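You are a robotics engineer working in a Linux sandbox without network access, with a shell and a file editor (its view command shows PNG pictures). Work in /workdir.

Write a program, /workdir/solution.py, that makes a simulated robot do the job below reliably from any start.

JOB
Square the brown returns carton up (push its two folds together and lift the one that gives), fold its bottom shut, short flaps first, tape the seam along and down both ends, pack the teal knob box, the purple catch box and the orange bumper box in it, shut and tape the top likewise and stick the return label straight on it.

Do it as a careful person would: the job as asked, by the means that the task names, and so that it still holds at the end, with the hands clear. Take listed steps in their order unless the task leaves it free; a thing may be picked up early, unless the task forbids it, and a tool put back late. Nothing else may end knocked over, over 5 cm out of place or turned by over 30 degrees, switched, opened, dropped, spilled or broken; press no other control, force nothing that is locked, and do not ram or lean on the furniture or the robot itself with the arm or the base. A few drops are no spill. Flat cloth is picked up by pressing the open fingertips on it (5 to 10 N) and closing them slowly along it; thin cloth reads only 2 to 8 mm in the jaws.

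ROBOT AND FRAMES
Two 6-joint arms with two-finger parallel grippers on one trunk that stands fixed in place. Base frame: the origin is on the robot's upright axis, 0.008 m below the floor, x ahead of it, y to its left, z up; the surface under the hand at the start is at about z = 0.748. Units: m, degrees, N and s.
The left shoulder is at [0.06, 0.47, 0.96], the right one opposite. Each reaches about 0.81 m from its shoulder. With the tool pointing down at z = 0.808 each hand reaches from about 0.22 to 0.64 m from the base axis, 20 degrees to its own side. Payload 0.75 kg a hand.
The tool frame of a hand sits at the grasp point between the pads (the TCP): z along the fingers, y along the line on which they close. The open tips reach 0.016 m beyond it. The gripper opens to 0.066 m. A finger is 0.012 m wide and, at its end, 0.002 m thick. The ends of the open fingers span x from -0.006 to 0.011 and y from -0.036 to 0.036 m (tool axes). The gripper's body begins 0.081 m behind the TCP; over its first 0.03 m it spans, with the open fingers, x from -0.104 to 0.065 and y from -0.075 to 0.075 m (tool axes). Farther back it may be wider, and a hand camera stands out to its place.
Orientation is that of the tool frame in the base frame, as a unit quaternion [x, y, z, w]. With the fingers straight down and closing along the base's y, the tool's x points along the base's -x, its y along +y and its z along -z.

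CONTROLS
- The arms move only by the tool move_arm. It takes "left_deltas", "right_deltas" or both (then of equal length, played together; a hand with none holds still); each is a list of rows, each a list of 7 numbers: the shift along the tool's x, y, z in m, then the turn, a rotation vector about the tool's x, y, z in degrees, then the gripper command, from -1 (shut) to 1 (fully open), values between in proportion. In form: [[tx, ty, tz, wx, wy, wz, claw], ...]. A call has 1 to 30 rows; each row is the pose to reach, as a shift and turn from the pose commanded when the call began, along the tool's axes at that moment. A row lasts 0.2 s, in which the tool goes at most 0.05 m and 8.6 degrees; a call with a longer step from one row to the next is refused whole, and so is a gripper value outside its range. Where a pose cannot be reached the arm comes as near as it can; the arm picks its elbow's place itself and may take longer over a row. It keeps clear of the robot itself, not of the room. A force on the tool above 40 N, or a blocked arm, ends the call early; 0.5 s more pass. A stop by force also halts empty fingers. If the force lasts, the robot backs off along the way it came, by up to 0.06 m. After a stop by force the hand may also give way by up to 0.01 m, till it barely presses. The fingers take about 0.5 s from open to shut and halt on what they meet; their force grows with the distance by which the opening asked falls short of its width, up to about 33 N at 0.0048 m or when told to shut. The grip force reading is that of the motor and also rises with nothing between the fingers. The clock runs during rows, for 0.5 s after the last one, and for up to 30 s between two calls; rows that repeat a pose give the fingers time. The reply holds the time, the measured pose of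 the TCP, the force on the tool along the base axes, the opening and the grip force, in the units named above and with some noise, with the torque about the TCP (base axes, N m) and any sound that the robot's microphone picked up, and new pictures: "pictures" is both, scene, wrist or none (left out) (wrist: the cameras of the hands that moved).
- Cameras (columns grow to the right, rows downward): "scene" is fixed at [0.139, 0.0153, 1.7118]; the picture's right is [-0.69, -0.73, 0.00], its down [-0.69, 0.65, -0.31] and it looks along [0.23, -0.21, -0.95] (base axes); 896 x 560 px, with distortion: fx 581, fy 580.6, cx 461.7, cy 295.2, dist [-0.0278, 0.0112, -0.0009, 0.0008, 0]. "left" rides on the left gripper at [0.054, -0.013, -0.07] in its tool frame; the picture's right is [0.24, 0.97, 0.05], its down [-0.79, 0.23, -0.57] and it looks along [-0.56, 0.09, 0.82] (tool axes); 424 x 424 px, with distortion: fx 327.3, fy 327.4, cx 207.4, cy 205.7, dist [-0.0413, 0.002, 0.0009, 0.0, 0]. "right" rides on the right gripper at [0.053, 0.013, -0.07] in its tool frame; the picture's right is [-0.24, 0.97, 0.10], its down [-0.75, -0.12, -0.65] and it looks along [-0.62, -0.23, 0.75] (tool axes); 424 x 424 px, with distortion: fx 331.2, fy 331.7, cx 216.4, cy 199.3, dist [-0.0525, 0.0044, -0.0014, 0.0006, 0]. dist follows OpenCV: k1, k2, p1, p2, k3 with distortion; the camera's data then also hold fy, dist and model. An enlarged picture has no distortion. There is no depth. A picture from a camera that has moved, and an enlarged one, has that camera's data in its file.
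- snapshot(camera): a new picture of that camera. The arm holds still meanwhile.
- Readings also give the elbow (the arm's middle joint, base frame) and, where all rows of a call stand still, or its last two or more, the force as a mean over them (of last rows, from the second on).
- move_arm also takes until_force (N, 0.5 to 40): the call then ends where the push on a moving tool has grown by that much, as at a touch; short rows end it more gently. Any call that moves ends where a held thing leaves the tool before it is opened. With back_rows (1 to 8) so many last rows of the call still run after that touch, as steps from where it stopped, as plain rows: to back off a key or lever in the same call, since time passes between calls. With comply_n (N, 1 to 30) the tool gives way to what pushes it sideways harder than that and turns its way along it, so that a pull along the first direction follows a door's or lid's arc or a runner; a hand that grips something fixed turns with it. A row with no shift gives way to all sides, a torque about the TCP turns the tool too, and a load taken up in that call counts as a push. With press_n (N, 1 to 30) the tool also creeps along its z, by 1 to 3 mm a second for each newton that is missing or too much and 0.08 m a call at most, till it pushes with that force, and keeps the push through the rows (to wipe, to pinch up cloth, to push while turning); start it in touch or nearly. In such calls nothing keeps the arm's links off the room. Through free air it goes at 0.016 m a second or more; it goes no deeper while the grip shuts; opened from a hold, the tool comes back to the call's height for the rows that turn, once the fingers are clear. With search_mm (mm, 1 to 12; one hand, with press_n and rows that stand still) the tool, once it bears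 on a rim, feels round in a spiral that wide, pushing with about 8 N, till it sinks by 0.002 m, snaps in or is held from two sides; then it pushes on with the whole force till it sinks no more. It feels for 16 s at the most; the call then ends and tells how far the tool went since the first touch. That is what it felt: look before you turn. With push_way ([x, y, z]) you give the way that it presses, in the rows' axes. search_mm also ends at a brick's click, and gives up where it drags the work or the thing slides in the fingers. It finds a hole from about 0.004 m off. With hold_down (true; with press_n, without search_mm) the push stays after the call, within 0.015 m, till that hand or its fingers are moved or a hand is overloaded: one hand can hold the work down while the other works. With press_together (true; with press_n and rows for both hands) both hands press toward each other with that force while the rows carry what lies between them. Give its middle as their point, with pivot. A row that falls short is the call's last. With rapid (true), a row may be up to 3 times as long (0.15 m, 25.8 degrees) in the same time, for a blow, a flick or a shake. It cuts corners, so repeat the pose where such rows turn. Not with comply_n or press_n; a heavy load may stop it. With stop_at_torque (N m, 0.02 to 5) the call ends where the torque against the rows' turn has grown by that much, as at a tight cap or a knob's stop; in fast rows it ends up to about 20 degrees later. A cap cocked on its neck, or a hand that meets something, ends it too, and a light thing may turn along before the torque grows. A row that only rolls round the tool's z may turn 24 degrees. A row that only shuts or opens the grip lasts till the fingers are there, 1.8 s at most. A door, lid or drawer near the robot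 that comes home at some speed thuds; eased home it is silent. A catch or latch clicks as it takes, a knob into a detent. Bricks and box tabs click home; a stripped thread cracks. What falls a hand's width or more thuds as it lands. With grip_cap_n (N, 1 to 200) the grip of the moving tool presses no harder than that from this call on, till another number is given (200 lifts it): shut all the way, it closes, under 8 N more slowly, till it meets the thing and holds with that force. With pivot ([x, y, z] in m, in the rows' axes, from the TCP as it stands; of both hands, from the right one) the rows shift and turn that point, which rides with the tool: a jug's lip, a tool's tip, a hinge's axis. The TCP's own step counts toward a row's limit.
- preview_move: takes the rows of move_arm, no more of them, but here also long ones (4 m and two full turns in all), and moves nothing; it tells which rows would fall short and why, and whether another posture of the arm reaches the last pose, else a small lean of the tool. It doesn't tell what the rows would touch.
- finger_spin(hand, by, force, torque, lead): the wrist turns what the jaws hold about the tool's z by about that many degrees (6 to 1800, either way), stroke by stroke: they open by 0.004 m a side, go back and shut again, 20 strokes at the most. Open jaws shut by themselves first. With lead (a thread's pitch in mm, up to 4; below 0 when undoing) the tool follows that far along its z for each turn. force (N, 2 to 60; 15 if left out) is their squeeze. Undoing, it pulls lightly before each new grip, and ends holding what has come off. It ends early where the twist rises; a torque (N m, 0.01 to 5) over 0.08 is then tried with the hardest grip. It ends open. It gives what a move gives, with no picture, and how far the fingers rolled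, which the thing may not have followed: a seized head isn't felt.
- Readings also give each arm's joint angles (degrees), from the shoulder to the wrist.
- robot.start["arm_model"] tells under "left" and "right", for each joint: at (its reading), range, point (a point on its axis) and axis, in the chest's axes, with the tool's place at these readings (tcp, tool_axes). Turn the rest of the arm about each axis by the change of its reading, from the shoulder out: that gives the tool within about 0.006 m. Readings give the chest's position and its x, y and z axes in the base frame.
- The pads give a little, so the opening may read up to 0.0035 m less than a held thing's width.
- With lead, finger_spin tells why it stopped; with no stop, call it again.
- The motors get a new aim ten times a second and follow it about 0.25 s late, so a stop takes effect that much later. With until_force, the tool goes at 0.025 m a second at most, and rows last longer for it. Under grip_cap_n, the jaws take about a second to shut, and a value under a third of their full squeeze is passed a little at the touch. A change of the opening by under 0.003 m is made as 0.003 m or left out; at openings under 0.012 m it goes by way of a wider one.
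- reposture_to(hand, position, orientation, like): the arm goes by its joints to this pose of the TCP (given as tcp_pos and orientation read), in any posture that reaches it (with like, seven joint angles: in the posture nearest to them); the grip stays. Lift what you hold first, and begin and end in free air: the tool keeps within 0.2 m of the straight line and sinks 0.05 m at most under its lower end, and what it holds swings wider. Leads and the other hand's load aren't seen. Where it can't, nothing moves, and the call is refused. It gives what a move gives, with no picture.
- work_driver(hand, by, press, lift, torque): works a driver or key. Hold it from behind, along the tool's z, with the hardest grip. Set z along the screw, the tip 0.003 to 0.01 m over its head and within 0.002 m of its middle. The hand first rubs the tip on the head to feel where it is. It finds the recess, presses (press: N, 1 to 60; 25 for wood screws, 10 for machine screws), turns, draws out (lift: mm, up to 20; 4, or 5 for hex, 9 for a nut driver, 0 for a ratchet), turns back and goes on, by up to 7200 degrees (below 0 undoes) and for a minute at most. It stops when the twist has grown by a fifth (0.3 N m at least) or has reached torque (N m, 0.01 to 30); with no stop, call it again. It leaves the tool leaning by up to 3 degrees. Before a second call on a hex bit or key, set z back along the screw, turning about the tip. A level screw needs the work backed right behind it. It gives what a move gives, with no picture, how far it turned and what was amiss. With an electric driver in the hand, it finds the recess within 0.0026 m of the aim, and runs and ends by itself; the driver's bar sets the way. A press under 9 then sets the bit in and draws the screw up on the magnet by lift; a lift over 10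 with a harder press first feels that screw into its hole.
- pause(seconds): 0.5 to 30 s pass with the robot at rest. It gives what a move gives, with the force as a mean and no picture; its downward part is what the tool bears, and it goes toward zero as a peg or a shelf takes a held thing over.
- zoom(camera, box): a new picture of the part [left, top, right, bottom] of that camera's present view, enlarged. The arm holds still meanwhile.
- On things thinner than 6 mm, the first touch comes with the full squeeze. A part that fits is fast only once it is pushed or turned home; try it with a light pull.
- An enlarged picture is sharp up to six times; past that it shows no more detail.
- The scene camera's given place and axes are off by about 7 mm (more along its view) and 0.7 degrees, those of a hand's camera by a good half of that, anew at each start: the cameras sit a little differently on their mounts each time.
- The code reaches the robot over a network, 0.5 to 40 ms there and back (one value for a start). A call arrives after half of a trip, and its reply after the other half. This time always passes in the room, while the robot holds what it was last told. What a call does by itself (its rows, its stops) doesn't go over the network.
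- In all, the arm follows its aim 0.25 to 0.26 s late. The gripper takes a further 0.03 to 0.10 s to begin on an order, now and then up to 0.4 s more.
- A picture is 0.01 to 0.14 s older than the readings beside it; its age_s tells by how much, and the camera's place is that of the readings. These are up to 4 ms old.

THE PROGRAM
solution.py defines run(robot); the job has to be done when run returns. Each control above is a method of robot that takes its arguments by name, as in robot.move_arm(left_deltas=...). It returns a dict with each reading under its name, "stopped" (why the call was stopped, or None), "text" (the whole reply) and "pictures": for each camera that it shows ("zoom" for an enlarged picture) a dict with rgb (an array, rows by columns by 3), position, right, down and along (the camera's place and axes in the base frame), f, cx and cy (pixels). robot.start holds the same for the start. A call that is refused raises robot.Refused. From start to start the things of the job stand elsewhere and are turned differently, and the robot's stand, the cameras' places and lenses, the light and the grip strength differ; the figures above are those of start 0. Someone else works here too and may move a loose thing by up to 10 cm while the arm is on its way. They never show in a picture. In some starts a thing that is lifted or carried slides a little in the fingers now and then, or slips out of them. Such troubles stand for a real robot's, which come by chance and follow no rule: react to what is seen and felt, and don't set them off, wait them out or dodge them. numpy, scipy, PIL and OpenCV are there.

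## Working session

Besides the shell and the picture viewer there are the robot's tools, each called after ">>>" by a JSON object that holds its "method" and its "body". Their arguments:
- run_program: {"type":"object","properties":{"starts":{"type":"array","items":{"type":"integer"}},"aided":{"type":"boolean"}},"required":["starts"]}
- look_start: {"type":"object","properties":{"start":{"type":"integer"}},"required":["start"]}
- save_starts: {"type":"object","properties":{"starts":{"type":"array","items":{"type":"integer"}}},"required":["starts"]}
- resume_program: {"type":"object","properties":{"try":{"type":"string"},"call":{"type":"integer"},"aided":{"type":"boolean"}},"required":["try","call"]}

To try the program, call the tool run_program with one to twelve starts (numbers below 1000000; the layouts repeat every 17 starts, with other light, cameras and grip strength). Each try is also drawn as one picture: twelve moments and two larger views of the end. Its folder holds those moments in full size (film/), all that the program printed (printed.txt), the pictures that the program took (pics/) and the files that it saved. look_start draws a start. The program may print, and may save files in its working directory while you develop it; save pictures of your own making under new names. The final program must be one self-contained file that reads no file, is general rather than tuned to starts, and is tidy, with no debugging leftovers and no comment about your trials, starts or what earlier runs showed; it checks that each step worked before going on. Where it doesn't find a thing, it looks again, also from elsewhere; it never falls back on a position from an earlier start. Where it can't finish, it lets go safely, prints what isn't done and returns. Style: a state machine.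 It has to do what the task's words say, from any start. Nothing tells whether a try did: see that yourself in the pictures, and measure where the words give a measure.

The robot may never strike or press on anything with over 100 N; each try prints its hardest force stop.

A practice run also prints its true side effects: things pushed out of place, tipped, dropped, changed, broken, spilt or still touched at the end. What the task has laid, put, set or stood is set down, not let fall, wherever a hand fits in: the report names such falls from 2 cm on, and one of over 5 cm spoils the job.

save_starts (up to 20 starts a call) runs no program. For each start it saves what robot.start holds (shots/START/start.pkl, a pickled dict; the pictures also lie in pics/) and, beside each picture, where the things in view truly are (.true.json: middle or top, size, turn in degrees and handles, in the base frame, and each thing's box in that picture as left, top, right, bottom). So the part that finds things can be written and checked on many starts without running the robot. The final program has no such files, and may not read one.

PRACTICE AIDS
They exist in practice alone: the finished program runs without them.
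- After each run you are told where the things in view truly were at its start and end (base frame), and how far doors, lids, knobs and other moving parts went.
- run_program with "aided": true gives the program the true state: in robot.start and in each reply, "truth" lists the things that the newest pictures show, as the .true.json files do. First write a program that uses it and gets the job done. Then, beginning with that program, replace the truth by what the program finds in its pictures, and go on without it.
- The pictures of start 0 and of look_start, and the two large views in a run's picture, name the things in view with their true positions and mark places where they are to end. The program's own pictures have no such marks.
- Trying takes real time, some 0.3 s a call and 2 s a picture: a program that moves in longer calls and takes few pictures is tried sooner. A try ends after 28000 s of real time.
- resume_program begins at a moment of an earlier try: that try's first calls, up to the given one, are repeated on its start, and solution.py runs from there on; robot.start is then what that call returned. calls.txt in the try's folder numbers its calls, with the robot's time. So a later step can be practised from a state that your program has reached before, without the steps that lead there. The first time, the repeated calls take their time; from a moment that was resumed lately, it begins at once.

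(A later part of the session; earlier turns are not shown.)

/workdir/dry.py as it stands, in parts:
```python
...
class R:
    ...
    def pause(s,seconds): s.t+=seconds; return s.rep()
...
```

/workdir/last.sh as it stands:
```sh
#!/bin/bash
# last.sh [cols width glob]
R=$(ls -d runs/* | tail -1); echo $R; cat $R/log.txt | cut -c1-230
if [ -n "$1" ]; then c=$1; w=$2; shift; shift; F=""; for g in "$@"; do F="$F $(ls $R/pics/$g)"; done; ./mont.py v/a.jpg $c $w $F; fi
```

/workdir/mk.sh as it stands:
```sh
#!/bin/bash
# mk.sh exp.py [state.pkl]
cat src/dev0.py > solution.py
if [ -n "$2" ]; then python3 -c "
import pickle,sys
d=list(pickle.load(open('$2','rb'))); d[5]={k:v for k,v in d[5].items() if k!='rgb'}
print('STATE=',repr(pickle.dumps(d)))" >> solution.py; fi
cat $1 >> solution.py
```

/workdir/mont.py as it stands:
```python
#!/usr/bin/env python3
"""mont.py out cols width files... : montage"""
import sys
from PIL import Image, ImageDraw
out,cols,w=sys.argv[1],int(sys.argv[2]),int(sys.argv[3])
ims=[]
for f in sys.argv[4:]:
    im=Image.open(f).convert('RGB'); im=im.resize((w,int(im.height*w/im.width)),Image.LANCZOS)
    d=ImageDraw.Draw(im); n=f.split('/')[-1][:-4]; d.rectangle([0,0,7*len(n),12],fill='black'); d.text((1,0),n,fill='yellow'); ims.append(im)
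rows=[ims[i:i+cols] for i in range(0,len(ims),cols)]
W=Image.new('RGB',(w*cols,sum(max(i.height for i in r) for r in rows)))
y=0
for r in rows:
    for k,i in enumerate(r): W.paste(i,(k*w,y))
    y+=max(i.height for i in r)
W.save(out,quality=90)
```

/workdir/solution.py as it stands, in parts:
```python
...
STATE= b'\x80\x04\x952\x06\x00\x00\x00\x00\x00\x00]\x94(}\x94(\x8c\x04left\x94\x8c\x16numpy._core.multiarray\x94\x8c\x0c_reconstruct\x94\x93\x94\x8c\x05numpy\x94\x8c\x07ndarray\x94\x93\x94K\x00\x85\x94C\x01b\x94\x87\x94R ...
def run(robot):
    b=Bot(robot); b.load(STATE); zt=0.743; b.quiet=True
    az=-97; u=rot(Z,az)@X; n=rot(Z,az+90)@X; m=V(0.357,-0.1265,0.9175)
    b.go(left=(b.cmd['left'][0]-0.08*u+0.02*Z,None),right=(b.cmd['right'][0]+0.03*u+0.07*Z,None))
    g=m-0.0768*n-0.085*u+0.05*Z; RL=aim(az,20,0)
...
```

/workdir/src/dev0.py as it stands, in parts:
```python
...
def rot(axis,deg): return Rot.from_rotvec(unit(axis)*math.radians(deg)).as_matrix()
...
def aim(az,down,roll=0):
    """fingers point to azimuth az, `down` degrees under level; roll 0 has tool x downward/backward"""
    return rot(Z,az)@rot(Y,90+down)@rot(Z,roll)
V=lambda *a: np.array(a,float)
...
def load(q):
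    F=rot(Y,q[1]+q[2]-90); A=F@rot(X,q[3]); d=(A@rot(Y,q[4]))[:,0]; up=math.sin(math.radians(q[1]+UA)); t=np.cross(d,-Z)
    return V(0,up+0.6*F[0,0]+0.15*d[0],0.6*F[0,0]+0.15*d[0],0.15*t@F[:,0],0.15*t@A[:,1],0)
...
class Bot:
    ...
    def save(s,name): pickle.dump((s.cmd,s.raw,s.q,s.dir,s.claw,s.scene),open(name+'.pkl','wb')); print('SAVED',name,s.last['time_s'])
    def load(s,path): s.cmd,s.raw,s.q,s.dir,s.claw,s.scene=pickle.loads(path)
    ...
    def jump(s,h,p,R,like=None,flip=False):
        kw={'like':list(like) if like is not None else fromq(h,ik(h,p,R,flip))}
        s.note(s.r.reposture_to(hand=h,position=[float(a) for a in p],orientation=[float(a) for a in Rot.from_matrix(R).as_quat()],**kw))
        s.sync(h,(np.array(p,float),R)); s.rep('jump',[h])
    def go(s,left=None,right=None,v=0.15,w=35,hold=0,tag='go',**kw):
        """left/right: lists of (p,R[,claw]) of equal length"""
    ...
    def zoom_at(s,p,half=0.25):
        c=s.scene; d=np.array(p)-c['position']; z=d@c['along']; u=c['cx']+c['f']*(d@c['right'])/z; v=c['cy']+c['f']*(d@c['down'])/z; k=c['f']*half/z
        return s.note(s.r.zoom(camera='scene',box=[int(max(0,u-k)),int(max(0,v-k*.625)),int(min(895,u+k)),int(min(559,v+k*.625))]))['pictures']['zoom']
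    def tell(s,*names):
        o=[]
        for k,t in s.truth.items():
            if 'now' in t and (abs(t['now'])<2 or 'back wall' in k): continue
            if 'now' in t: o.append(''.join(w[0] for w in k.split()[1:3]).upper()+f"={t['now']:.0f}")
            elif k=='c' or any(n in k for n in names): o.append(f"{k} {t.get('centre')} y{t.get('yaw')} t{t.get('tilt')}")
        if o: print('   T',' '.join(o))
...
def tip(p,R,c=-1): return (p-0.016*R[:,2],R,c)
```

```bash
cd /workdir; ./last.sh; R=runs/$(ls runs | tail -1); tail -3 $R/calls.txt
```

```text
runs/029_start2
   T c [0.275, -0.114, 0.87] y-99.0 t90 RB=136 RW=88 LB=78 LW=88
[1.9, 3.3, 4.8] 0
   T c [0.275, -0.114, 0.87] y-99.0 t90 RB=73 LB=78 RW=88 LW=88
   T c [0.274, -0.115, 0.87] y-99.0 t90 RB=144 RW=88 LB=78 LW=88
[7.2, 9.1, 2.0] 0
   T c [0.274, -0.115, 0.87] y-99.0 t90 RB=79 LB=78 RW=88 LW=88
   T c [0.273, -0.115, 0.87] y-100.0 t90 RB=151 RW=87 LB=78 LW=87 FT=2
[6.4, 11.4, 4.5] 0
   T c [0.273, -0.115, 0.87] y-99.0 t90 RB=85 LB=78 RW=88 LW=88
   T c [0.272, -0.115, 0.87] y-100.0 t90 RB=152 RW=87 LB=78 LW=87
[5.8, 10.7, 4.7] 20
   T c [0.273, -0.116, 0.87] y-99.0 t90 RB=92 LB=78 RW=88 LW=88
SAVED s1 245.1
   T c [0.273, -0.116, 0.87] y-99.0 t90 RB=92 LB=78 LW=88 RW=88
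112 245.1 s move_arm
113 265.6 s pause
114 265.6 s zoom
```

```bash
cd /workdir
cat > exp/e16.py <<'E'
def run(robot):
    b=Bot(robot); b.load(STATE); zt=0.743; b.quiet=True
    az=-97; u=rot(Z,az)@X; n=rot(Z,az+90)@X; m=V(0.357,-0.1265,0.921)
    def look(): b.zoom_at(m,0.25); b.tell()
    def arc(t,r=0.055,off=0.007):
        a=math.radians(t); return 0.075-r*math.sin(a)+off*math.cos(a), r*math.cos(a)+off*math.sin(a)
    L=lambda t,**k: tip(m-arc(t,**k)[0]*n+arc(t,**k)[1]*Z-0.01*u,aim(az+45,25,0),-1)
    Rr=lambda t,**k: tip(m+(arc(t,**k)[0]+0.004)*n+(arc(t,**k)[1]-0.003)*Z+0.01*u,aim(az+90,90,0),-0.3)
    RS=aim(az+180,58,90); S=m-0.055*u+0.036*n-0.003*Z+0.036*RS[:,1]*np.sign(-RS[2,1])
    b.go(left=(b.cmd['left'][0]-0.06*u,None),right=[(b.cmd['right'][0]+0.03*u+0.1*Z,None),tip(S+0.07*u+0.09*Z,RS,1)])
    b.quiet=False
    b.go(right=[tip(S+0.05*u+0.035*Z,RS,1),tip(S+0.025*Z,RS,1),tip(S,RS,1)],v=0.05,hold=1); look()
    l=L(0,off=0.025); b.jump('left',l[0]-0.15*u-0.02*n,l[1],flip=True); b.go(left=l)
    b.go(left=[L(t) for t in (0,20,40)],v=0.05); look()
    b.go(left=[L(t) for t in (60,80,90,103)],v=0.05,hold=1); look()
    b.go(right=[tip(S+0.02*u+0.13*Z,RS,1),(Rr(0,off=0.025)[0]+0.05*Z,*Rr(0)[1:]),Rr(0,off=0.025)]); look()
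    b.go(right=[Rr(t) for t in (0,20,40)],v=0.05); look()
    b.go(right=[Rr(t) for t in (60,80,90,99)],v=0.05,hold=1); look(); b.save('s1'); robot.pause(seconds=25)
    b.go(right=[Rr(t) for t in (80,60,40)],left=[L(t) for t in (80,60,40)],v=0.04); look(); b.save('s2')
E
./mk.sh exp/e16.py runs/025_start2/s1.pkl; ./dry.py 2>&1 | tail -4
```

```text
WARN call 10 right [ 39.  34.  42.  -0. 103.  46.] 13
dry ok 49 s
```

>>> {"method": "resume_program", "body": {"try": "runs/025_start2", "call": 89, "aided": true}}

```text
start 2: the program ran to its end; ended at 241 s after 18 calls; force stops 0; side effects: none; picture: runs/030_start2/film.png
truly, at the start (base frame, m): brown returns carton middle [0.443, 0.002, 0.745], turned -88.0 degrees; teal knob box middle [0.247, 0.131, 0.761], turned -127.0 degrees; brown returns carton inside top [0.398, 0.0, 0.822], turned -88.0 degrees; purple catch box middle [0.381, 0.179, 0.76], turned -142.0 degrees; orange bumper box middle [0.232, 0.265, 0.758], turned 21.0 degrees; return label middle [0.503, 0.23, 0.818], turned -66.0 degrees; door panel middle [0.395, 0.372, 0.758], turned 7.0 degrees; brown returns carton back bottom flap middle [0.359, -0.151, 0.754], turned to 0.0 degrees (shut 90.0, open 0.0); label feeder middle [0.527, 0.24, 0.781], turned -66.0 degrees; press-in hinge middle [0.521, 0.408, 0.779], turned -41.0 degrees; brown returns carton front bottom flap middle [0.354, -0.001, 0.745], turned to 0.0 degrees (shut 90.0, open 0.0); brown returns carton back wall middle [0.448, -0.148, 0.754], turned to 178.0 degrees (shut 90.0, open 0.0); brown returns carton left bottom flap middle [0.357, 0.034, 0.752], turned to 0.0 degrees (shut 90.0, open 0.0); door panel middle [0.252, 0.357, 0.758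], turned 10.0 degrees; plain stile middle [0.342, 0.469, 0.753], turned -172.0 degrees; brown returns carton left wall middle [0.441, 0.037, 0.752], turned to 2.0 degrees (shut 90.0, open 0.0)
truly, at the end (base frame, m): brown returns carton middle [0.322, -0.101, 0.87], turned -88.0 degrees; teal knob box middle [0.247, 0.131, 0.761], turned -127.0 degrees; brown returns carton inside top [0.399, -0.099, 0.914], turned -88.0 degrees; purple catch box middle [0.344, 0.28, 0.76], turned -180.0 degrees; orange bumper box middle [0.232, 0.265, 0.758], turned 21.0 degrees; return label middle [0.503, 0.23, 0.818], turned -66.0 degrees; brown returns carton front bottom flap middle [0.339, -0.101, 0.955], turned to 26.3 degrees (shut 90.0, open 0.0); brown returns carton right bottom flap middle [0.4, -0.169, 0.918], turned to 88.0 degrees (shut 90.0, open 0.0); brown returns carton back bottom flap middle [0.476, -0.09, 0.959], turned to -1.4 degrees (shut 90.0, open 0.0); brown returns carton right wall middle [0.403, -0.207, 0.87], turned to 92.2 degrees (shut 90.0, open 0.0); brown returns carton left bottom flap middle [0.398, -0.021, 0.924], turned to 79.3 degrees (shut 90.0, open 0.0); brown returns carton back wall middle [0.475, -0.09, 0.87], turned to 87.8 degrees (shut 90.0, open 0.0); brown returns carton left wall middle [0.395, 0.016, 0.87], turned to 92.2 degrees (shut 90.0, open 0.0); brown returns carton front top flap middle [0.322, -0.101, 0.781], turned to -0.9 degrees (shut 90.0, open 0.0); brown returns carton right top flap middle [0.402, -0.207, 0.785], turned to 0.0 degrees (shut 90.0, open 0.0); brown returns carton back top flap middle [0.474, -0.09, 0.781], turned to 2.1 degrees (shut 90.0, open 0.0)
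truly, parts that move: brown returns carton back bottom flap turns from 90 (shut) to 0 (open) degrees: 0 at the start, -2.4 to 1.2 on the way, -1.4 at the end; brown returns carton front bottom flap turns from 90 (shut) to 0 (open) degrees: 0 at the start, -1.3 to 48.6 on the way, 26.3 at the end; brown returns carton back wall turns from 90 (shut) to 0 (open) degrees: 178 at the start, 87.3 to 178 on the way, 87.8 at the end; brown returns carton left bottom flap turns from 90 (shut) to 0 (open) degrees: 0 at the start, 0 to 84.6 on the way, 79.3 at the end; brown returns carton left wall turns from 90 (shut) to 0 (open) degrees: 2 at the start, 2 to 92.7 on the way, 92.2 at the end; brown returns carton right bottom flap turns from 90 (shut) to 0 (open) degrees: 65.3 at the start, 65.3 to 124.2 on the way, 88 at the end; brown returns carton right wall turns from 90 (shut) to 0 (open) degrees: 87.8 at the start, 87.2 to 92.7 on the way, 92.2 at the end; brown returns carton left top flap turns from 90 (shut) to 0 (open) degrees: -0 at the start, -0 to -0 on the way, -0 at the end
```

```bash
cd /workdir; ./last.sh 4 380 '*_zoom.png'; R=runs/$(ls runs | tail -1); tail -5 $R/calls.txt
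```

```text
runs/030_start2
198.1 go r p[ 0.397 -0.116  0.913] e[ 2 -1  1] r0.7 F[1 0 6] w66
   T c [0.286, -0.071, 0.87] y-94.0 t90 RB=124 LB=78 RW=88 LW=88
200.3 jump l p[0.249 0.059 0.971] e[  1   0 -12] r1.8 F[ 3 -9 -3] w24
202.1 go l p[ 0.249 -0.093  0.983] e[-1  0  0] r0.2 F[-1  9  1] w0
203.8 go l p[ 0.288 -0.108  0.982] e[-17  -8   7] r2.8 F[-6  7  6] w0
   T c [0.286, -0.104, 0.87] y-86.0 t90 FB=8 RB=121 LB=78 RW=92 BT=5 LW=92
206.0 go l p[ 0.311 -0.119  0.977] e[-19 -16  54] r10.1 F[-8 12 32] w0
   T c [0.294, -0.116, 0.87] y-83.0 t90 FB=26 RB=120 LB=78 RW=92 BT=7 LW=92 FT=-2
209.1 go r p[ 0.461 -0.15   1.012] e[ 2 -1 23] r2.5 F[ 6  6 16] w23
   T c [0.296, -0.116, 0.87] y-82.0 t90 FB=29 BB=-2 RB=112 LB=79 RW=93 LW=93 FT=-2
210.9 go r p[ 0.404 -0.144  0.981] e[ 0 -2  0] r0.4 F[11 10  2] w24
   T c [0.295, -0.116, 0.87] y-82.0 t90 FB=31 RB=107 LB=80 RW=93 LW=93 BT=4
212.8 go r p[ 0.382 -0.142  0.933] e[ 3 -3  1] r0.3 F[3 1 6] w23
   T c [0.295, -0.116, 0.87] y-81.0 t90 FB=34 RB=107 RW=93 LB=81 LW=93
SAVED s1 212.8
240.7 go l p[ 0.304 -0.1    0.975] e[0 0 0] r0.2 F[  5 -11  -5] w0
240.7 go r p[ 0.405 -0.144  0.98 ] e[ 1 -1 -1] r0.4 F[-8 -8 -2] w24
   T c [0.322, -0.101, 0.87] y-88.0 t90 FB=26 RB=88 RW=92 LB=79 LW=92 BT=2
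SAVED s2 240.7
103 212.8 s move_arm
104 212.8 s zoom
105 238.4 s pause
106 240.7 s move_arm
107 240.7 s zoom
```

View /workdir/v/a.jpg

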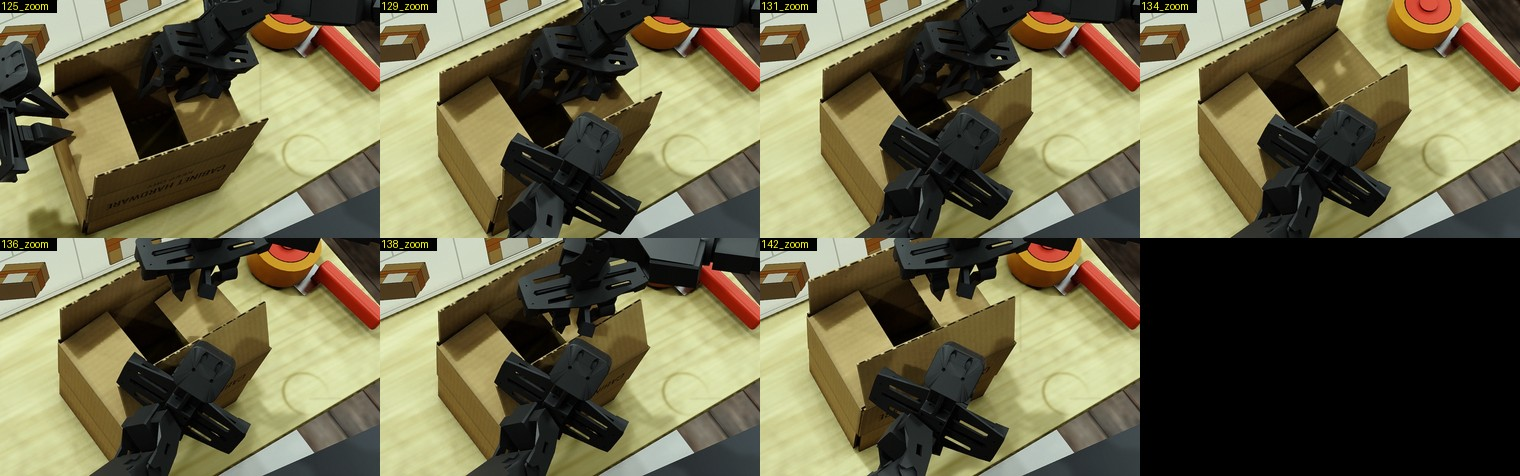

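```bash
cd /workdir && ls exp runs && cat mk.sh last.sh
```

```text
exp:
ba.py
e1.py
e10.py
e11.py
e12.py
e13.py
e14.py
e15.py
e16.py
e2.py
e3.py
e4.py
e5.py
e6.py
e7.py
e8.py
e9.py
fric.py

runs:
002_start8
003_start1
004_start2
005_start2
006_start8
007_start2
008_start2
009_start2
010_start2
011_start2
012_start2
013_start2
014_start2
015_start2
016_start2
017_start2
018_start2
019_start2
020_start2
021_start2
022_start2
023_start2
024_start2
025_start2
026_start2
027_start2
028_start2
029_start2
030_start2
#!/bin/bash
# mk.sh exp.py [state.pkl]
cat src/dev0.py > solution.py
if [ -n "$2" ]; then python3 -c "
import pickle,sys
d=list(pickle.load(open('$2','rb'))); d[5]={k:v for k,v in d[5].items() if k!='rgb'}
print('STATE=',repr(pickle.dumps(d)))" >> solution.py; fi
cat $1 >> solution.py
#!/bin/bash
# last.sh [cols width glob]
R=$(ls -d runs/* | tail -1); echo $R; cat $R/log.txt | cut -c1-230
if [ -n "$1" ]; then c=$1; w=$2; shift; shift; F=""; for g in "$@"; do F="$F $(ls $R/pics/$g)"; done; ./mont.py v/a.jpg $c $w $F; fi
```

```bash
cd /workdir && cat src/dev0.py && cat dry.py
```

```text
import math, time, pickle, json
import numpy as np, cv2
from scipy.spatial.transform import Rotation as Rot
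X,Y,Z=np.eye(3)
np.set_printoptions(precision=3,suppress=True,linewidth=200)
def unit(v):
    v=np.asarray(v,float); return v/np.linalg.norm(v)
def rot(axis,deg): return Rot.from_rotvec(unit(axis)*math.radians(deg)).as_matrix()
def rvec(R): return Rot.from_matrix(R).as_rotvec(degrees=True)
def rmat(v): return Rot.from_rotvec(v,degrees=True).as_matrix()
def frame_zy(z,y):
    z=unit(z); y=unit(np.asarray(y,float)-z*np.dot(y,z)); return np.column_stack([np.cross(y,z),y,z])
def frame_zx(z,x):
    z=unit(z); x=unit(np.asarray(x,float)-z*np.dot(x,z)); return np.column_stack([x,np.cross(z,x),z])
def aim(az,down,roll=0):
    """fingers point to azimuth az, `down` degrees under level; roll 0 has tool x downward/backward"""
    return rot(Z,az)@rot(Y,90+down)@rot(Z,roll)
V=lambda *a: np.array(a,float)
_log=open('log.txt','w')
def print(*a):
    _log.write(' '.join(str(x) for x in a)+'\n'); _log.flush()
SH={'left':V(0.06,0.47,0.96),'right':V(0.06,-0.47,0.96)}
LO=V(-175,-104,2,-175,-105,-175); HI=V(175,70,178,175,126,175)
UP=math.hypot(0.05955,0.3); UA=math.degrees(math.atan2(0.05955,0.3))
def toq(h,j):
    s=1 if h=='right' else -1
    return V(s*j[0],j[1],j[3],s*j[4],j[5],s*j[6])
def fromq(h,q):
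    s=1 if h=='right' else -1
    return [float(a) for a in (s*q[0],q[1],0,q[2],s*q[3],q[4],s*q[5])]
def fk(h,q):
    A=rot(Z,q[0]); e=SH[h]+A@rot(Y,q[1])@V(0.05955,0,0.3); F=A@rot(Y,q[1]+q[2]-90); w=e+0.3*F[:,0]
    R=F@rot(X,q[3])@rot(Y,q[4])@rot(X,q[5])@rot(Y,90)
    return w+0.1997*R[:,2],R
def ik(h,p,R,flip=False):
    w=p-0.1997*R[:,2]-SH[h]; yaw=math.degrees(math.atan2(w[1],w[0])); r=math.hypot(w[0],w[1]); d=math.hypot(r,w[2])
    if d>UP+0.3: return None
    a=math.degrees(math.acos((UP*UP+d*d-0.09)/(2*UP*d))); el=math.degrees(math.acos((UP*UP+0.09-d*d)/(2*UP*0.3)))
    q2=math.degrees(math.atan2(r,w[2]))-a-UA; q3=180-el+UA
    M=(rot(Z,yaw)@rot(Y,q2+q3-90)).T@R@rot(Y,-90)
    q5=math.degrees(math.acos(np.clip(M[0,0],-1,1))); q4=math.degrees(math.atan2(M[1,0],-M[2,0])); q6=math.degrees(math.atan2(M[0,1],M[0,2]))
    if flip: q4,q5,q6=(q4+360)%360-180,-q5,(q6+360)%360-180
    return V(yaw,q2,q3,q4,q5,q6)
def load(q):
    F=rot(Y,q[1]+q[2]-90); A=F@rot(X,q[3]); d=(A@rot(Y,q[4]))[:,0]; up=math.sin(math.radians(q[1]+UA)); t=np.cross(d,-Z)
    return V(0,up+0.6*F[0,0]+0.15*d[0],0.6*F[0,0]+0.15*d[0],0.15*t@F[:,0],0.15*t@A[:,1],0)
def lead(q,s):
    t=load(q); return -V(0,.94,.66,3.3,2.3,0)*t+s*(V(.13,.15,.25,.27,.3,.19)+V(0,.61,.42,0,0,0)*abs(t))
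class Bot:
    def comp(s,h,p,R):
        q=ik(h,p,R,s.q[h][4]<0)
        if q is None: raise RuntimeError(f'UNREACH {h} {p}')
        if (q<LO).any() or (q>HI).any(): raise RuntimeError(f'LIMIT {h} {q}')
        s.dir[h]=np.clip(s.dir[h]+(q-s.q[h])/0.3,-1,1); s.q[h]=q
        return fk(h,q+lead(q,s.dir[h]))
    def sync(s,h,pose):
        s.cmd[h]=s.raw[h]=pose; s.q[h]=toq(h,s.last[h+'_joint angles']); s.dir[h]=np.zeros(6)
    def save(s,name): pickle.dump((s.cmd,s.raw,s.q,s.dir,s.claw,s.scene),open(name+'.pkl','wb')); print('SAVED',name,s.last['time_s'])
    def load(s,path): s.cmd,s.raw,s.q,s.dir,s.claw,s.scene=pickle.loads(path)
    def __init__(s,robot):
        s.r=robot; s.last=robot.start; s.cmd={}; s.claw={}; s.truth={}; s.raw={}; s.q={}; s.dir={}; s.quiet=False
        s.note(robot.start)
        for h in ('left','right'):
            if h+'_tcp_pos' not in s.last: s.last=robot.pause(seconds=0.5)
            s.sync(h,s.pose(h)); s.claw[h]=1 if s.last[h+'_gripper_width']>0.06 else -1
    def note(s,r):
        if 'left_tcp_pos' in r: s.last=r
        if 'truth' in r: s.truth={t['name'].replace('brown returns carton','c').strip():t for t in r['truth']}
        return r
    def pose(s,h): return np.array(s.last[h+'_tcp_pos']),Rot.from_quat(s.last[h+'_orientation']).as_matrix()
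    def rep(s,tag,hands):
        r=s.last
        for h in ([] if s.quiet else hands):
            p,R=s.pose(h); pc,Rc=s.cmd[h]
            print(f"{r['time_s']:.1f} {tag} {h[0]} p{p} e{np.round((p-pc)*1000).astype(int)} r{np.linalg.norm(rvec(R@Rc.T)):.1f} F{np.round(r[h+'_force']).astype(int)} w{r[h+'_gripper_width']*1000:.0f}")
        ex={k:v for k,v in r.items() if not k.startswith(('left_','right_','chest')) and 'allow' not in k and k not in('text','pictures','truth','time_s','arm_model','stops so far') and v is not None}
        if ex: print('   !!',ex)
    def jump(s,h,p,R,like=None,flip=False):
        kw={'like':list(like) if like is not None else fromq(h,ik(h,p,R,flip))}
        s.note(s.r.reposture_to(hand=h,position=[float(a) for a in p],orientation=[float(a) for a in Rot.from_matrix(R).as_quat()],**kw))
        s.sync(h,(np.array(p,float),R)); s.rep('jump',[h])
    def go(s,left=None,right=None,v=0.15,w=35,hold=0,tag='go',**kw):
        """left/right: lists of (p,R[,claw]) of equal length"""
        P={h:([x] if isinstance(x,tuple) else list(x)) for h,x in (('left',left),('right',right)) if x is not None}
        rows={h:[] for h in P}; cur={h:(*s.cmd[h],s.claw[h]) for h in P}
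        for i in range(max(len(x) for x in P.values())):
            nxt={}
            for h in P:
                t=P[h][min(i,len(P[h])-1)]
                nxt[h]=(cur[h][0] if t[0] is None else np.array(t[0],float),cur[h][1] if t[1] is None else t[1],t[2] if len(t)>2 else cur[h][2])
            n=max(max(1,math.ceil(np.linalg.norm(nxt[h][0]-cur[h][0])/(v*.2)-1e-6),math.ceil(np.linalg.norm(rvec(cur[h][1].T@nxt[h][1]))/(w*.2)-1e-6)) for h in P)
            for h in P:
                dv=rvec(cur[h][1].T@nxt[h][1])
                for k in range(1,n+1): rows[h].append((cur[h][0]+(nxt[h][0]-cur[h][0])*k/n,cur[h][1]@rmat(dv*k/n),nxt[h][2]))
            cur=nxt
        for h in P: rows[h]+=[rows[h][-1]]*hold
        N=len(next(iter(rows.values()))); pics=kw.pop('pictures',None)
        for a in range(0,N,30):
            args={}
            for h in P:
                p0,R0=s.raw[h]; part=[(*s.comp(h,p,R),c) for p,R,c in rows[h][a:a+30]]; s.raw[h]=part[-1][:2]
                args[h+'_deltas']=[[*map(float,R0.T@(p-p0)),*map(float,rvec(R0.T@R)),float(c)] for p,R,c in part]
            if pics and a+30>=N: args['pictures']=pics
            r=s.note(s.r.move_arm(**args,**kw))
            for h in P:
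                p,R,c=rows[h][a:a+30][-1]; s.cmd[h]=(p,R); s.claw[h]=c
            s.rep(tag,P)
            if any('out of reach' in k for k in r): raise RuntimeError('short')
            if r['stopped']:
                for h in P: s.sync(h,s.pose(h))
                break
        return r
    def snap(s,c='scene'): return s.note(s.r.snapshot(camera=c))['pictures'][c]
    def zoom_at(s,p,half=0.25):
        c=s.scene; d=np.array(p)-c['position']; z=d@c['along']; u=c['cx']+c['f']*(d@c['right'])/z; v=c['cy']+c['f']*(d@c['down'])/z; k=c['f']*half/z
        return s.note(s.r.zoom(camera='scene',box=[int(max(0,u-k)),int(max(0,v-k*.625)),int(min(895,u+k)),int(min(559,v+k*.625))]))['pictures']['zoom']
    def tell(s,*names):
        o=[]
        for k,t in s.truth.items():
            if 'now' in t and (abs(t['now'])<2 or 'back wall' in k): continue
            if 'now' in t: o.append(''.join(w[0] for w in k.split()[1:3]).upper()+f"={t['now']:.0f}")
            elif k=='c' or any(n in k for n in names): o.append(f"{k} {t.get('centre')} y{t.get('yaw')} t{t.get('tilt')}")
        if o: print('   T',' '.join(o))
def gun_rel(b,h='right'):
    t=b.truth.get('red tape gun')
    if not t: return print('no gun')
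    p,R=b.pose(h); c=R.T@(V(*t['centre'])-p); k=R.T@(V(*t['handles'][0])-p); d=c-k
    print('   gun: handle',k,'pivot %.1f'%math.degrees(math.atan2(-d[0],d[2])),'side %.1f'%(math.degrees(math.asin(d[1]/np.linalg.norm(d)))-10.4),t['centre'],[ (k,v) for k,v in t.items() if k not in('name','centre','size','yaw','tilt','foot_top_z','handles')],[v for k,v in b.truth.items() if 'tape' in k and 'gun' not in k])

GRIP=V(-0.075,-0.017,-0.003); ROLLER=V(0.141,-0.051,0)
def tool(pr,n,t,phi,piv=29):
    c,s=math.cos(math.radians(phi)),math.sin(math.radians(phi)); x=c*n+s*t; y=s*n-c*t; Rg=np.column_stack([x,y,np.cross(x,y)])
    return pr+Rg@(GRIP-ROLLER),Rg@aim(0,piv,0)

def tip(p,R,c=-1): return (p-0.016*R[:,2],R,c)
#!/usr/bin/env python3
import runpy,pickle,numpy as np,os,sys
from scipy.spatial.transform import Rotation as Rot
st=pickle.load(open('/workdir/shots/2/start.pkl','rb')); os.makedirs('/tmp/dry',exist_ok=True); os.chdir('/tmp/dry')
G=runpy.run_path('/workdir/solution.py'); ik,fromq,toq=G['ik'],G['fromq'],G['toq']
class R:
    Refused=RuntimeError
    def __init__(s):
        s.P={h:(np.array(st[h+'_tcp_pos']),Rot.from_quat(st[h+'_orientation']).as_matrix()) for h in('left','right')}; s.q={h:toq(h,st[h+'_joint angles']) for h in s.P}; s.t=0; s.n=0
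        if 'STATE' in G: d=pickle.loads(G['STATE']); s.P=dict(d[1]); s.q=dict(d[2])
        s.start=s.rep()
    def rep(s):
        r=dict(st); r['pictures']=dict(st['pictures'],zoom=st['pictures']['scene']); r['stopped']=None; r['time_s']=s.t; s.n+=1
        for h in s.P: r[h+'_tcp_pos']=s.P[h][0]; r[h+'_orientation']=Rot.from_matrix(s.P[h][1]).as_quat(); r[h+'_joint angles']=fromq(h,s.q[h])
        return r
    def move_arm(s,left_deltas=None,right_deltas=None,**k):
        for h,D in(('left',left_deltas),('right',right_deltas)):
            if D is None: continue
            p,M=s.P[h]; w=None
            for d in D:
                s.P[h]=(p+M@d[:3],M@Rot.from_rotvec(d[3:6],degrees=True).as_matrix()); q=ik(h,*s.P[h],s.q[h][4]<0)
                if abs(q-s.q[h]).max()>22 or q[2]<45 or abs(q[4])<10: w=(q,abs(q-s.q[h]).max())
                s.q[h]=q
            if w: print('WARN call',s.n,h,w[0].round(),round(w[1]))
        s.t+=0.5+0.2*len(left_deltas or right_deltas); return s.rep()
    def reposture_to(s,hand,position,orientation,like=None):
        s.P[hand]=(np.array(position),Rot.from_quat(orientation).as_matrix()); q=toq(hand,like)
        if abs(q-s.q[hand]).max()>120 or (q<G['LO']).any() or (q>G['HI']).any(): print('JUMP',s.n,hand,s.q[hand].round(),q.round())
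        s.q[hand]=q; s.t+=2; return s.rep()
    def pause(s,seconds): s.t+=seconds; return s.rep()
    def zoom(s,**k): return s.rep()
    snapshot=zoom
r=R(); G['run'](r); print('dry ok',round(r.t),'s')
```

```bash
cd /workdir && for f in e5 e12 e13 e14 e15 e16; do echo "#### $f"; cat exp/$f.py; done
```

```text
#### e5
def run(robot):
    b=Bot(robot); b.load(STATE); zt=0.743
    az=-94; u=rot(Z,az)@X; m=V(0.39,-0.09,0.8)
    pl,RL=b.pose('left'); pr,RR=b.pose('right')
    arc=lambda t: 0.15*(math.cos(math.radians(t))*u+math.sin(math.radians(t))*Z)
    for t,d in ((12,0.012),(18,0.016),(25,0.018),(35,0.018),(50,0.014),(70,0.008),(90,0.004)):
        b.go(left=(pl+d*u-0.6*d*X,RL),right=(pr-arc(8)-0.008*Z+arc(t)-d*u-0.4*d*X,RR),v=0.04,hold=2,pictures='wrist'); b.tell()
        if t>40: b.zoom_at(m,0.3); b.tell()
    b.save('s1')
    p,R=b.cmd['right']
    b.go(right=(p+0.1*u+0.02*Z,RR),v=0.05,hold=3)
    b.zoom_at(m,0.3); b.tell()
    robot.pause(seconds=5)
    b.snap(); b.tell(); b.save('s3')
#### e12
def run(robot):
    b=Bot(robot); b.scene=b.snap(); zt=0.743; b.quiet=True
    az=-95; u=rot(Z,az)@X; c=V(0.358,-0.102,zt+0.0035); m=c+0.07*Z
    for h in SH: b.jump(h,*b.pose(h))
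    RR=aim(az+180,60,0); t0=67
    b.go(right=(b.pose('right')[0]+0.05*Z,RR,1))
    for wait in (0,20):
        B=c+0.11*u
        C=lambda t,dz: tip(B+0.15*(math.cos(math.radians(t))*u+math.sin(math.radians(t))*Z)-0.02*u+(0.0035+0.003+dz)*Z,RR,1)
        b.go(left=[tip(c-0.14*u+0.05*Z,aim(az,45,-90)),tip(c-0.115*u+0.003*Z,aim(az,45,-90))],right=[C(t0,0.03),C(t0,0.005)])
        b.go(right=[C(t,-0.009) for t in (t0+3,t0+10,88,95)],v=0.05)
        b.go(left=[tip(c-0.16*u+0.04*Z,aim(az,45,-90)),tip(c-0.28*u+0.15*Z,aim(az,45,-90))])
        b.go(right=[C(t,-0.009) for t in (100,110,120,130,137)],v=0.06,hold=2); b.zoom_at(m,0.3); b.tell(); print(b.last['right_force'])
        if wait: robot.pause(seconds=wait)
        b.go(right=[C(t,-0.004) for t in (120,105,90)]+[C(80,0.01),C(80,0.04)],v=0.06,hold=2); b.zoom_at(m,0.3); b.tell()
        t0=b.truth['c right wall']['now']; c[:2]=b.truth['c']['centre'][:2]
    b.save('s1')
    az=b.truth['c']['yaw']; u=rot(Z,az)@X; t=math.radians(t0); m=c+0.075*(math.cos(t)*u+math.sin(t)*Z)
    def both(m,d,pitch,roll): return dict(left=tip(m-d*u,aim(az,pitch,roll),1),right=tip(m+d*u,aim(az+180,pitch,-roll),1))
    b.go(**both(m+0.12*Z,0.17,30,0)); b.go(**both(m,0.15,15,0)); b.quiet=False
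    b.go(**both(m,0.108,15,0),v=0.05,hold=2)
    b.go(**both(m+0.09*Z,0.108,0,0),v=0.08); b.zoom_at(m,0.3); b.tell()
    b.go(**both(m+0.09*Z,0.108,0,-90),v=0.08); b.zoom_at(m,0.3); b.tell()
    m[2]=zt+0.127
    b.go(**both(m,0.108,0,-90),v=0.05,hold=2); b.go(**both(m,0.15,0,-90),v=0.05); b.zoom_at(m,0.3); b.tell(); b.save('s2')
#### e13
def run(robot):
    b=Bot(robot); b.load(STATE); zt=0.743; b.quiet=True
    az=-99; u=rot(Z,az)@X; m=V(0.361,-0.125,0.9175)
    def both(t,r=0.045,off=0.007,c=-0.3):
        a=math.radians(t); d=0.11-r*math.sin(a)+off*math.cos(a); z=r*math.cos(a)+off*math.sin(a); pitch=np.interp(t,[0,90,130],[25,48,58])
        return tip(m-d*u+z*Z,aim(az,pitch,0),c),tip(m+d*u+z*Z,aim(az+180,pitch,0),c)
    def sweep(ts,**k):
        P=[both(t,**k) for t in ts]; b.go(left=[p[0] for p in P],right=[p[1] for p in P],v=0.06,hold=2); b.zoom_at(m,0.25); b.tell()
    sweep([0],off=0.04); b.quiet=False
    sweep([0,20,40,60]); sweep([75,90]); 
    b.quiet=True; sweep([70,50,30,10,0]); b.quiet=False
    sweep([20,40,60,80,100,110]); sweep([120,130]); robot.pause(seconds=10)
    b.quiet=True; sweep([110,90,70,50,30]); b.save('s1')
    robot.pause(seconds=20); b.zoom_at(m,0.25); b.tell()
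#### e14
def run(robot):
    b=Bot(robot); b.load(STATE); zt=0.743; b.quiet=True
    az=-97; u=rot(Z,az)@X; n=rot(Z,az+90)@X; m=V(0.357,-0.1265,0.921)
    def both(t,r=0.05,off=0.007):
        a=math.radians(t); d=0.075-r*math.sin(a)+off*math.cos(a); z=r*math.cos(a)+off*math.sin(a)
        return tip(m-d*n+z*Z,aim(az+48,22,0),-1),tip(m+(d+0.004)*n+(z-0.003)*Z,aim(az+90,90,0),-0.3)
    def sweep(ts,**k):
        P=[both(t,**k) for t in ts]; b.go(left=[p[0] for p in P],right=[p[1] for p in P],v=0.06,hold=2); b.zoom_at(m,0.25); b.tell()
    L,R=both(0,off=0.025)
    b.go(left=(b.cmd['left'][0]-0.06*u,None),right=(b.cmd['right'][0]+0.05*u+0.07*Z,None))
    b.jump('left',L[0]-0.15*u-0.02*n,L[1],flip=True); b.jump('right',R[0]+0.06*Z+0.03*u,R[1])
    sweep([0],off=0.025); b.quiet=False
    sweep([0,20,40,60]); sweep([75,90,97]); robot.pause(seconds=30)
    b.quiet=True; sweep([70,50,30,20]); b.save('s1')
#### e15
def run(robot):
    b=Bot(robot); b.load(STATE); zt=0.743; b.quiet=True
    az=-97; u=rot(Z,az)@X; n=rot(Z,az+90)@X; m=V(0.357,-0.1265,0.9175)
    b.go(left=(b.cmd['left'][0]-0.08*u+0.02*Z,None),right=(b.cmd['right'][0]+0.03*u+0.07*Z,None))
    g=m-0.0768*n-0.085*u+0.05*Z; RL=aim(az,20,0)
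    def P(t,s,off=0.007,r=0.045):
        a=math.radians(t); d=0.11-r*math.sin(a)+off*math.cos(a); z=r*math.cos(a)+off*math.sin(a)
        return tip(m+s*d*u+z*Z,aim(az+180,88,45),-1)
    b.go(right=[(b.cmd['right'][0]+0.04*Z,None),P(50,1,off=0.03)],left=tip(g-0.06*u,RL,0))
    b.go(left=tip(g,RL,0),hold=1); b.go(left=tip(g,RL,-1),hold=2)
    for top,w in ((145,0),(160,0),(175,0),(175,20)):
        r=b.go(right=[P(t,1) for t in (60,90,110,130,top-10,top)],v=0.06,hold=2); b.zoom_at(m,0.25); b.tell(); print(r['right_force'],w)
        if w: robot.pause(seconds=w)
        b.go(right=[P(t,1) for t in (140,125,110,90,60)],v=0.04,hold=1); b.zoom_at(m,0.25); b.tell()
    b.go(left=tip(g,RL,0),hold=2); b.go(left=tip(g-0.08*u,RL,0),right=(b.cmd['right'][0]+0.08*Z,None))
    b.save('s1'); robot.pause(seconds=20);  b.zoom_at(m,0.25); b.tell()
#### e16
def run(robot):
    b=Bot(robot); b.load(STATE); zt=0.743; b.quiet=True
    az=-97; u=rot(Z,az)@X; n=rot(Z,az+90)@X; m=V(0.357,-0.1265,0.921)
    def look(): b.zoom_at(m,0.25); b.tell()
    def arc(t,r=0.055,off=0.007):
        a=math.radians(t); return 0.075-r*math.sin(a)+off*math.cos(a), r*math.cos(a)+off*math.sin(a)
    L=lambda t,**k: tip(m-arc(t,**k)[0]*n+arc(t,**k)[1]*Z-0.01*u,aim(az+45,25,0),-1)
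    Rr=lambda t,**k: tip(m+(arc(t,**k)[0]+0.004)*n+(arc(t,**k)[1]-0.003)*Z+0.01*u,aim(az+90,90,0),-0.3)
    RS=aim(az+180,58,90); S=m-0.055*u+0.036*n-0.003*Z+0.036*RS[:,1]*np.sign(-RS[2,1])
    b.go(left=(b.cmd['left'][0]-0.06*u,None),right=[(b.cmd['right'][0]+0.03*u+0.1*Z,None),tip(S+0.07*u+0.09*Z,RS,1)])
    b.quiet=False
    b.go(right=[tip(S+0.05*u+0.035*Z,RS,1),tip(S+0.025*Z,RS,1),tip(S,RS,1)],v=0.05,hold=1); look()
    l=L(0,off=0.025); b.jump('left',l[0]-0.15*u-0.02*n,l[1],flip=True); b.go(left=l)
    b.go(left=[L(t) for t in (0,20,40)],v=0.05); look()
    b.go(left=[L(t) for t in (60,80,90,103)],v=0.05,hold=1); look()
    b.go(right=[tip(S+0.02*u+0.13*Z,RS,1),(Rr(0,off=0.025)[0]+0.05*Z,*Rr(0)[1:]),Rr(0,off=0.025)]); look()
    b.go(right=[Rr(t) for t in (0,20,40)],v=0.05); look()
    b.go(right=[Rr(t) for t in (60,80,90,99)],v=0.05,hold=1); look(); b.save('s1'); robot.pause(seconds=25)
    b.go(right=[Rr(t) for t in (80,60,40)],left=[L(t) for t in (80,60,40)],v=0.04); look(); b.save('s2')
```

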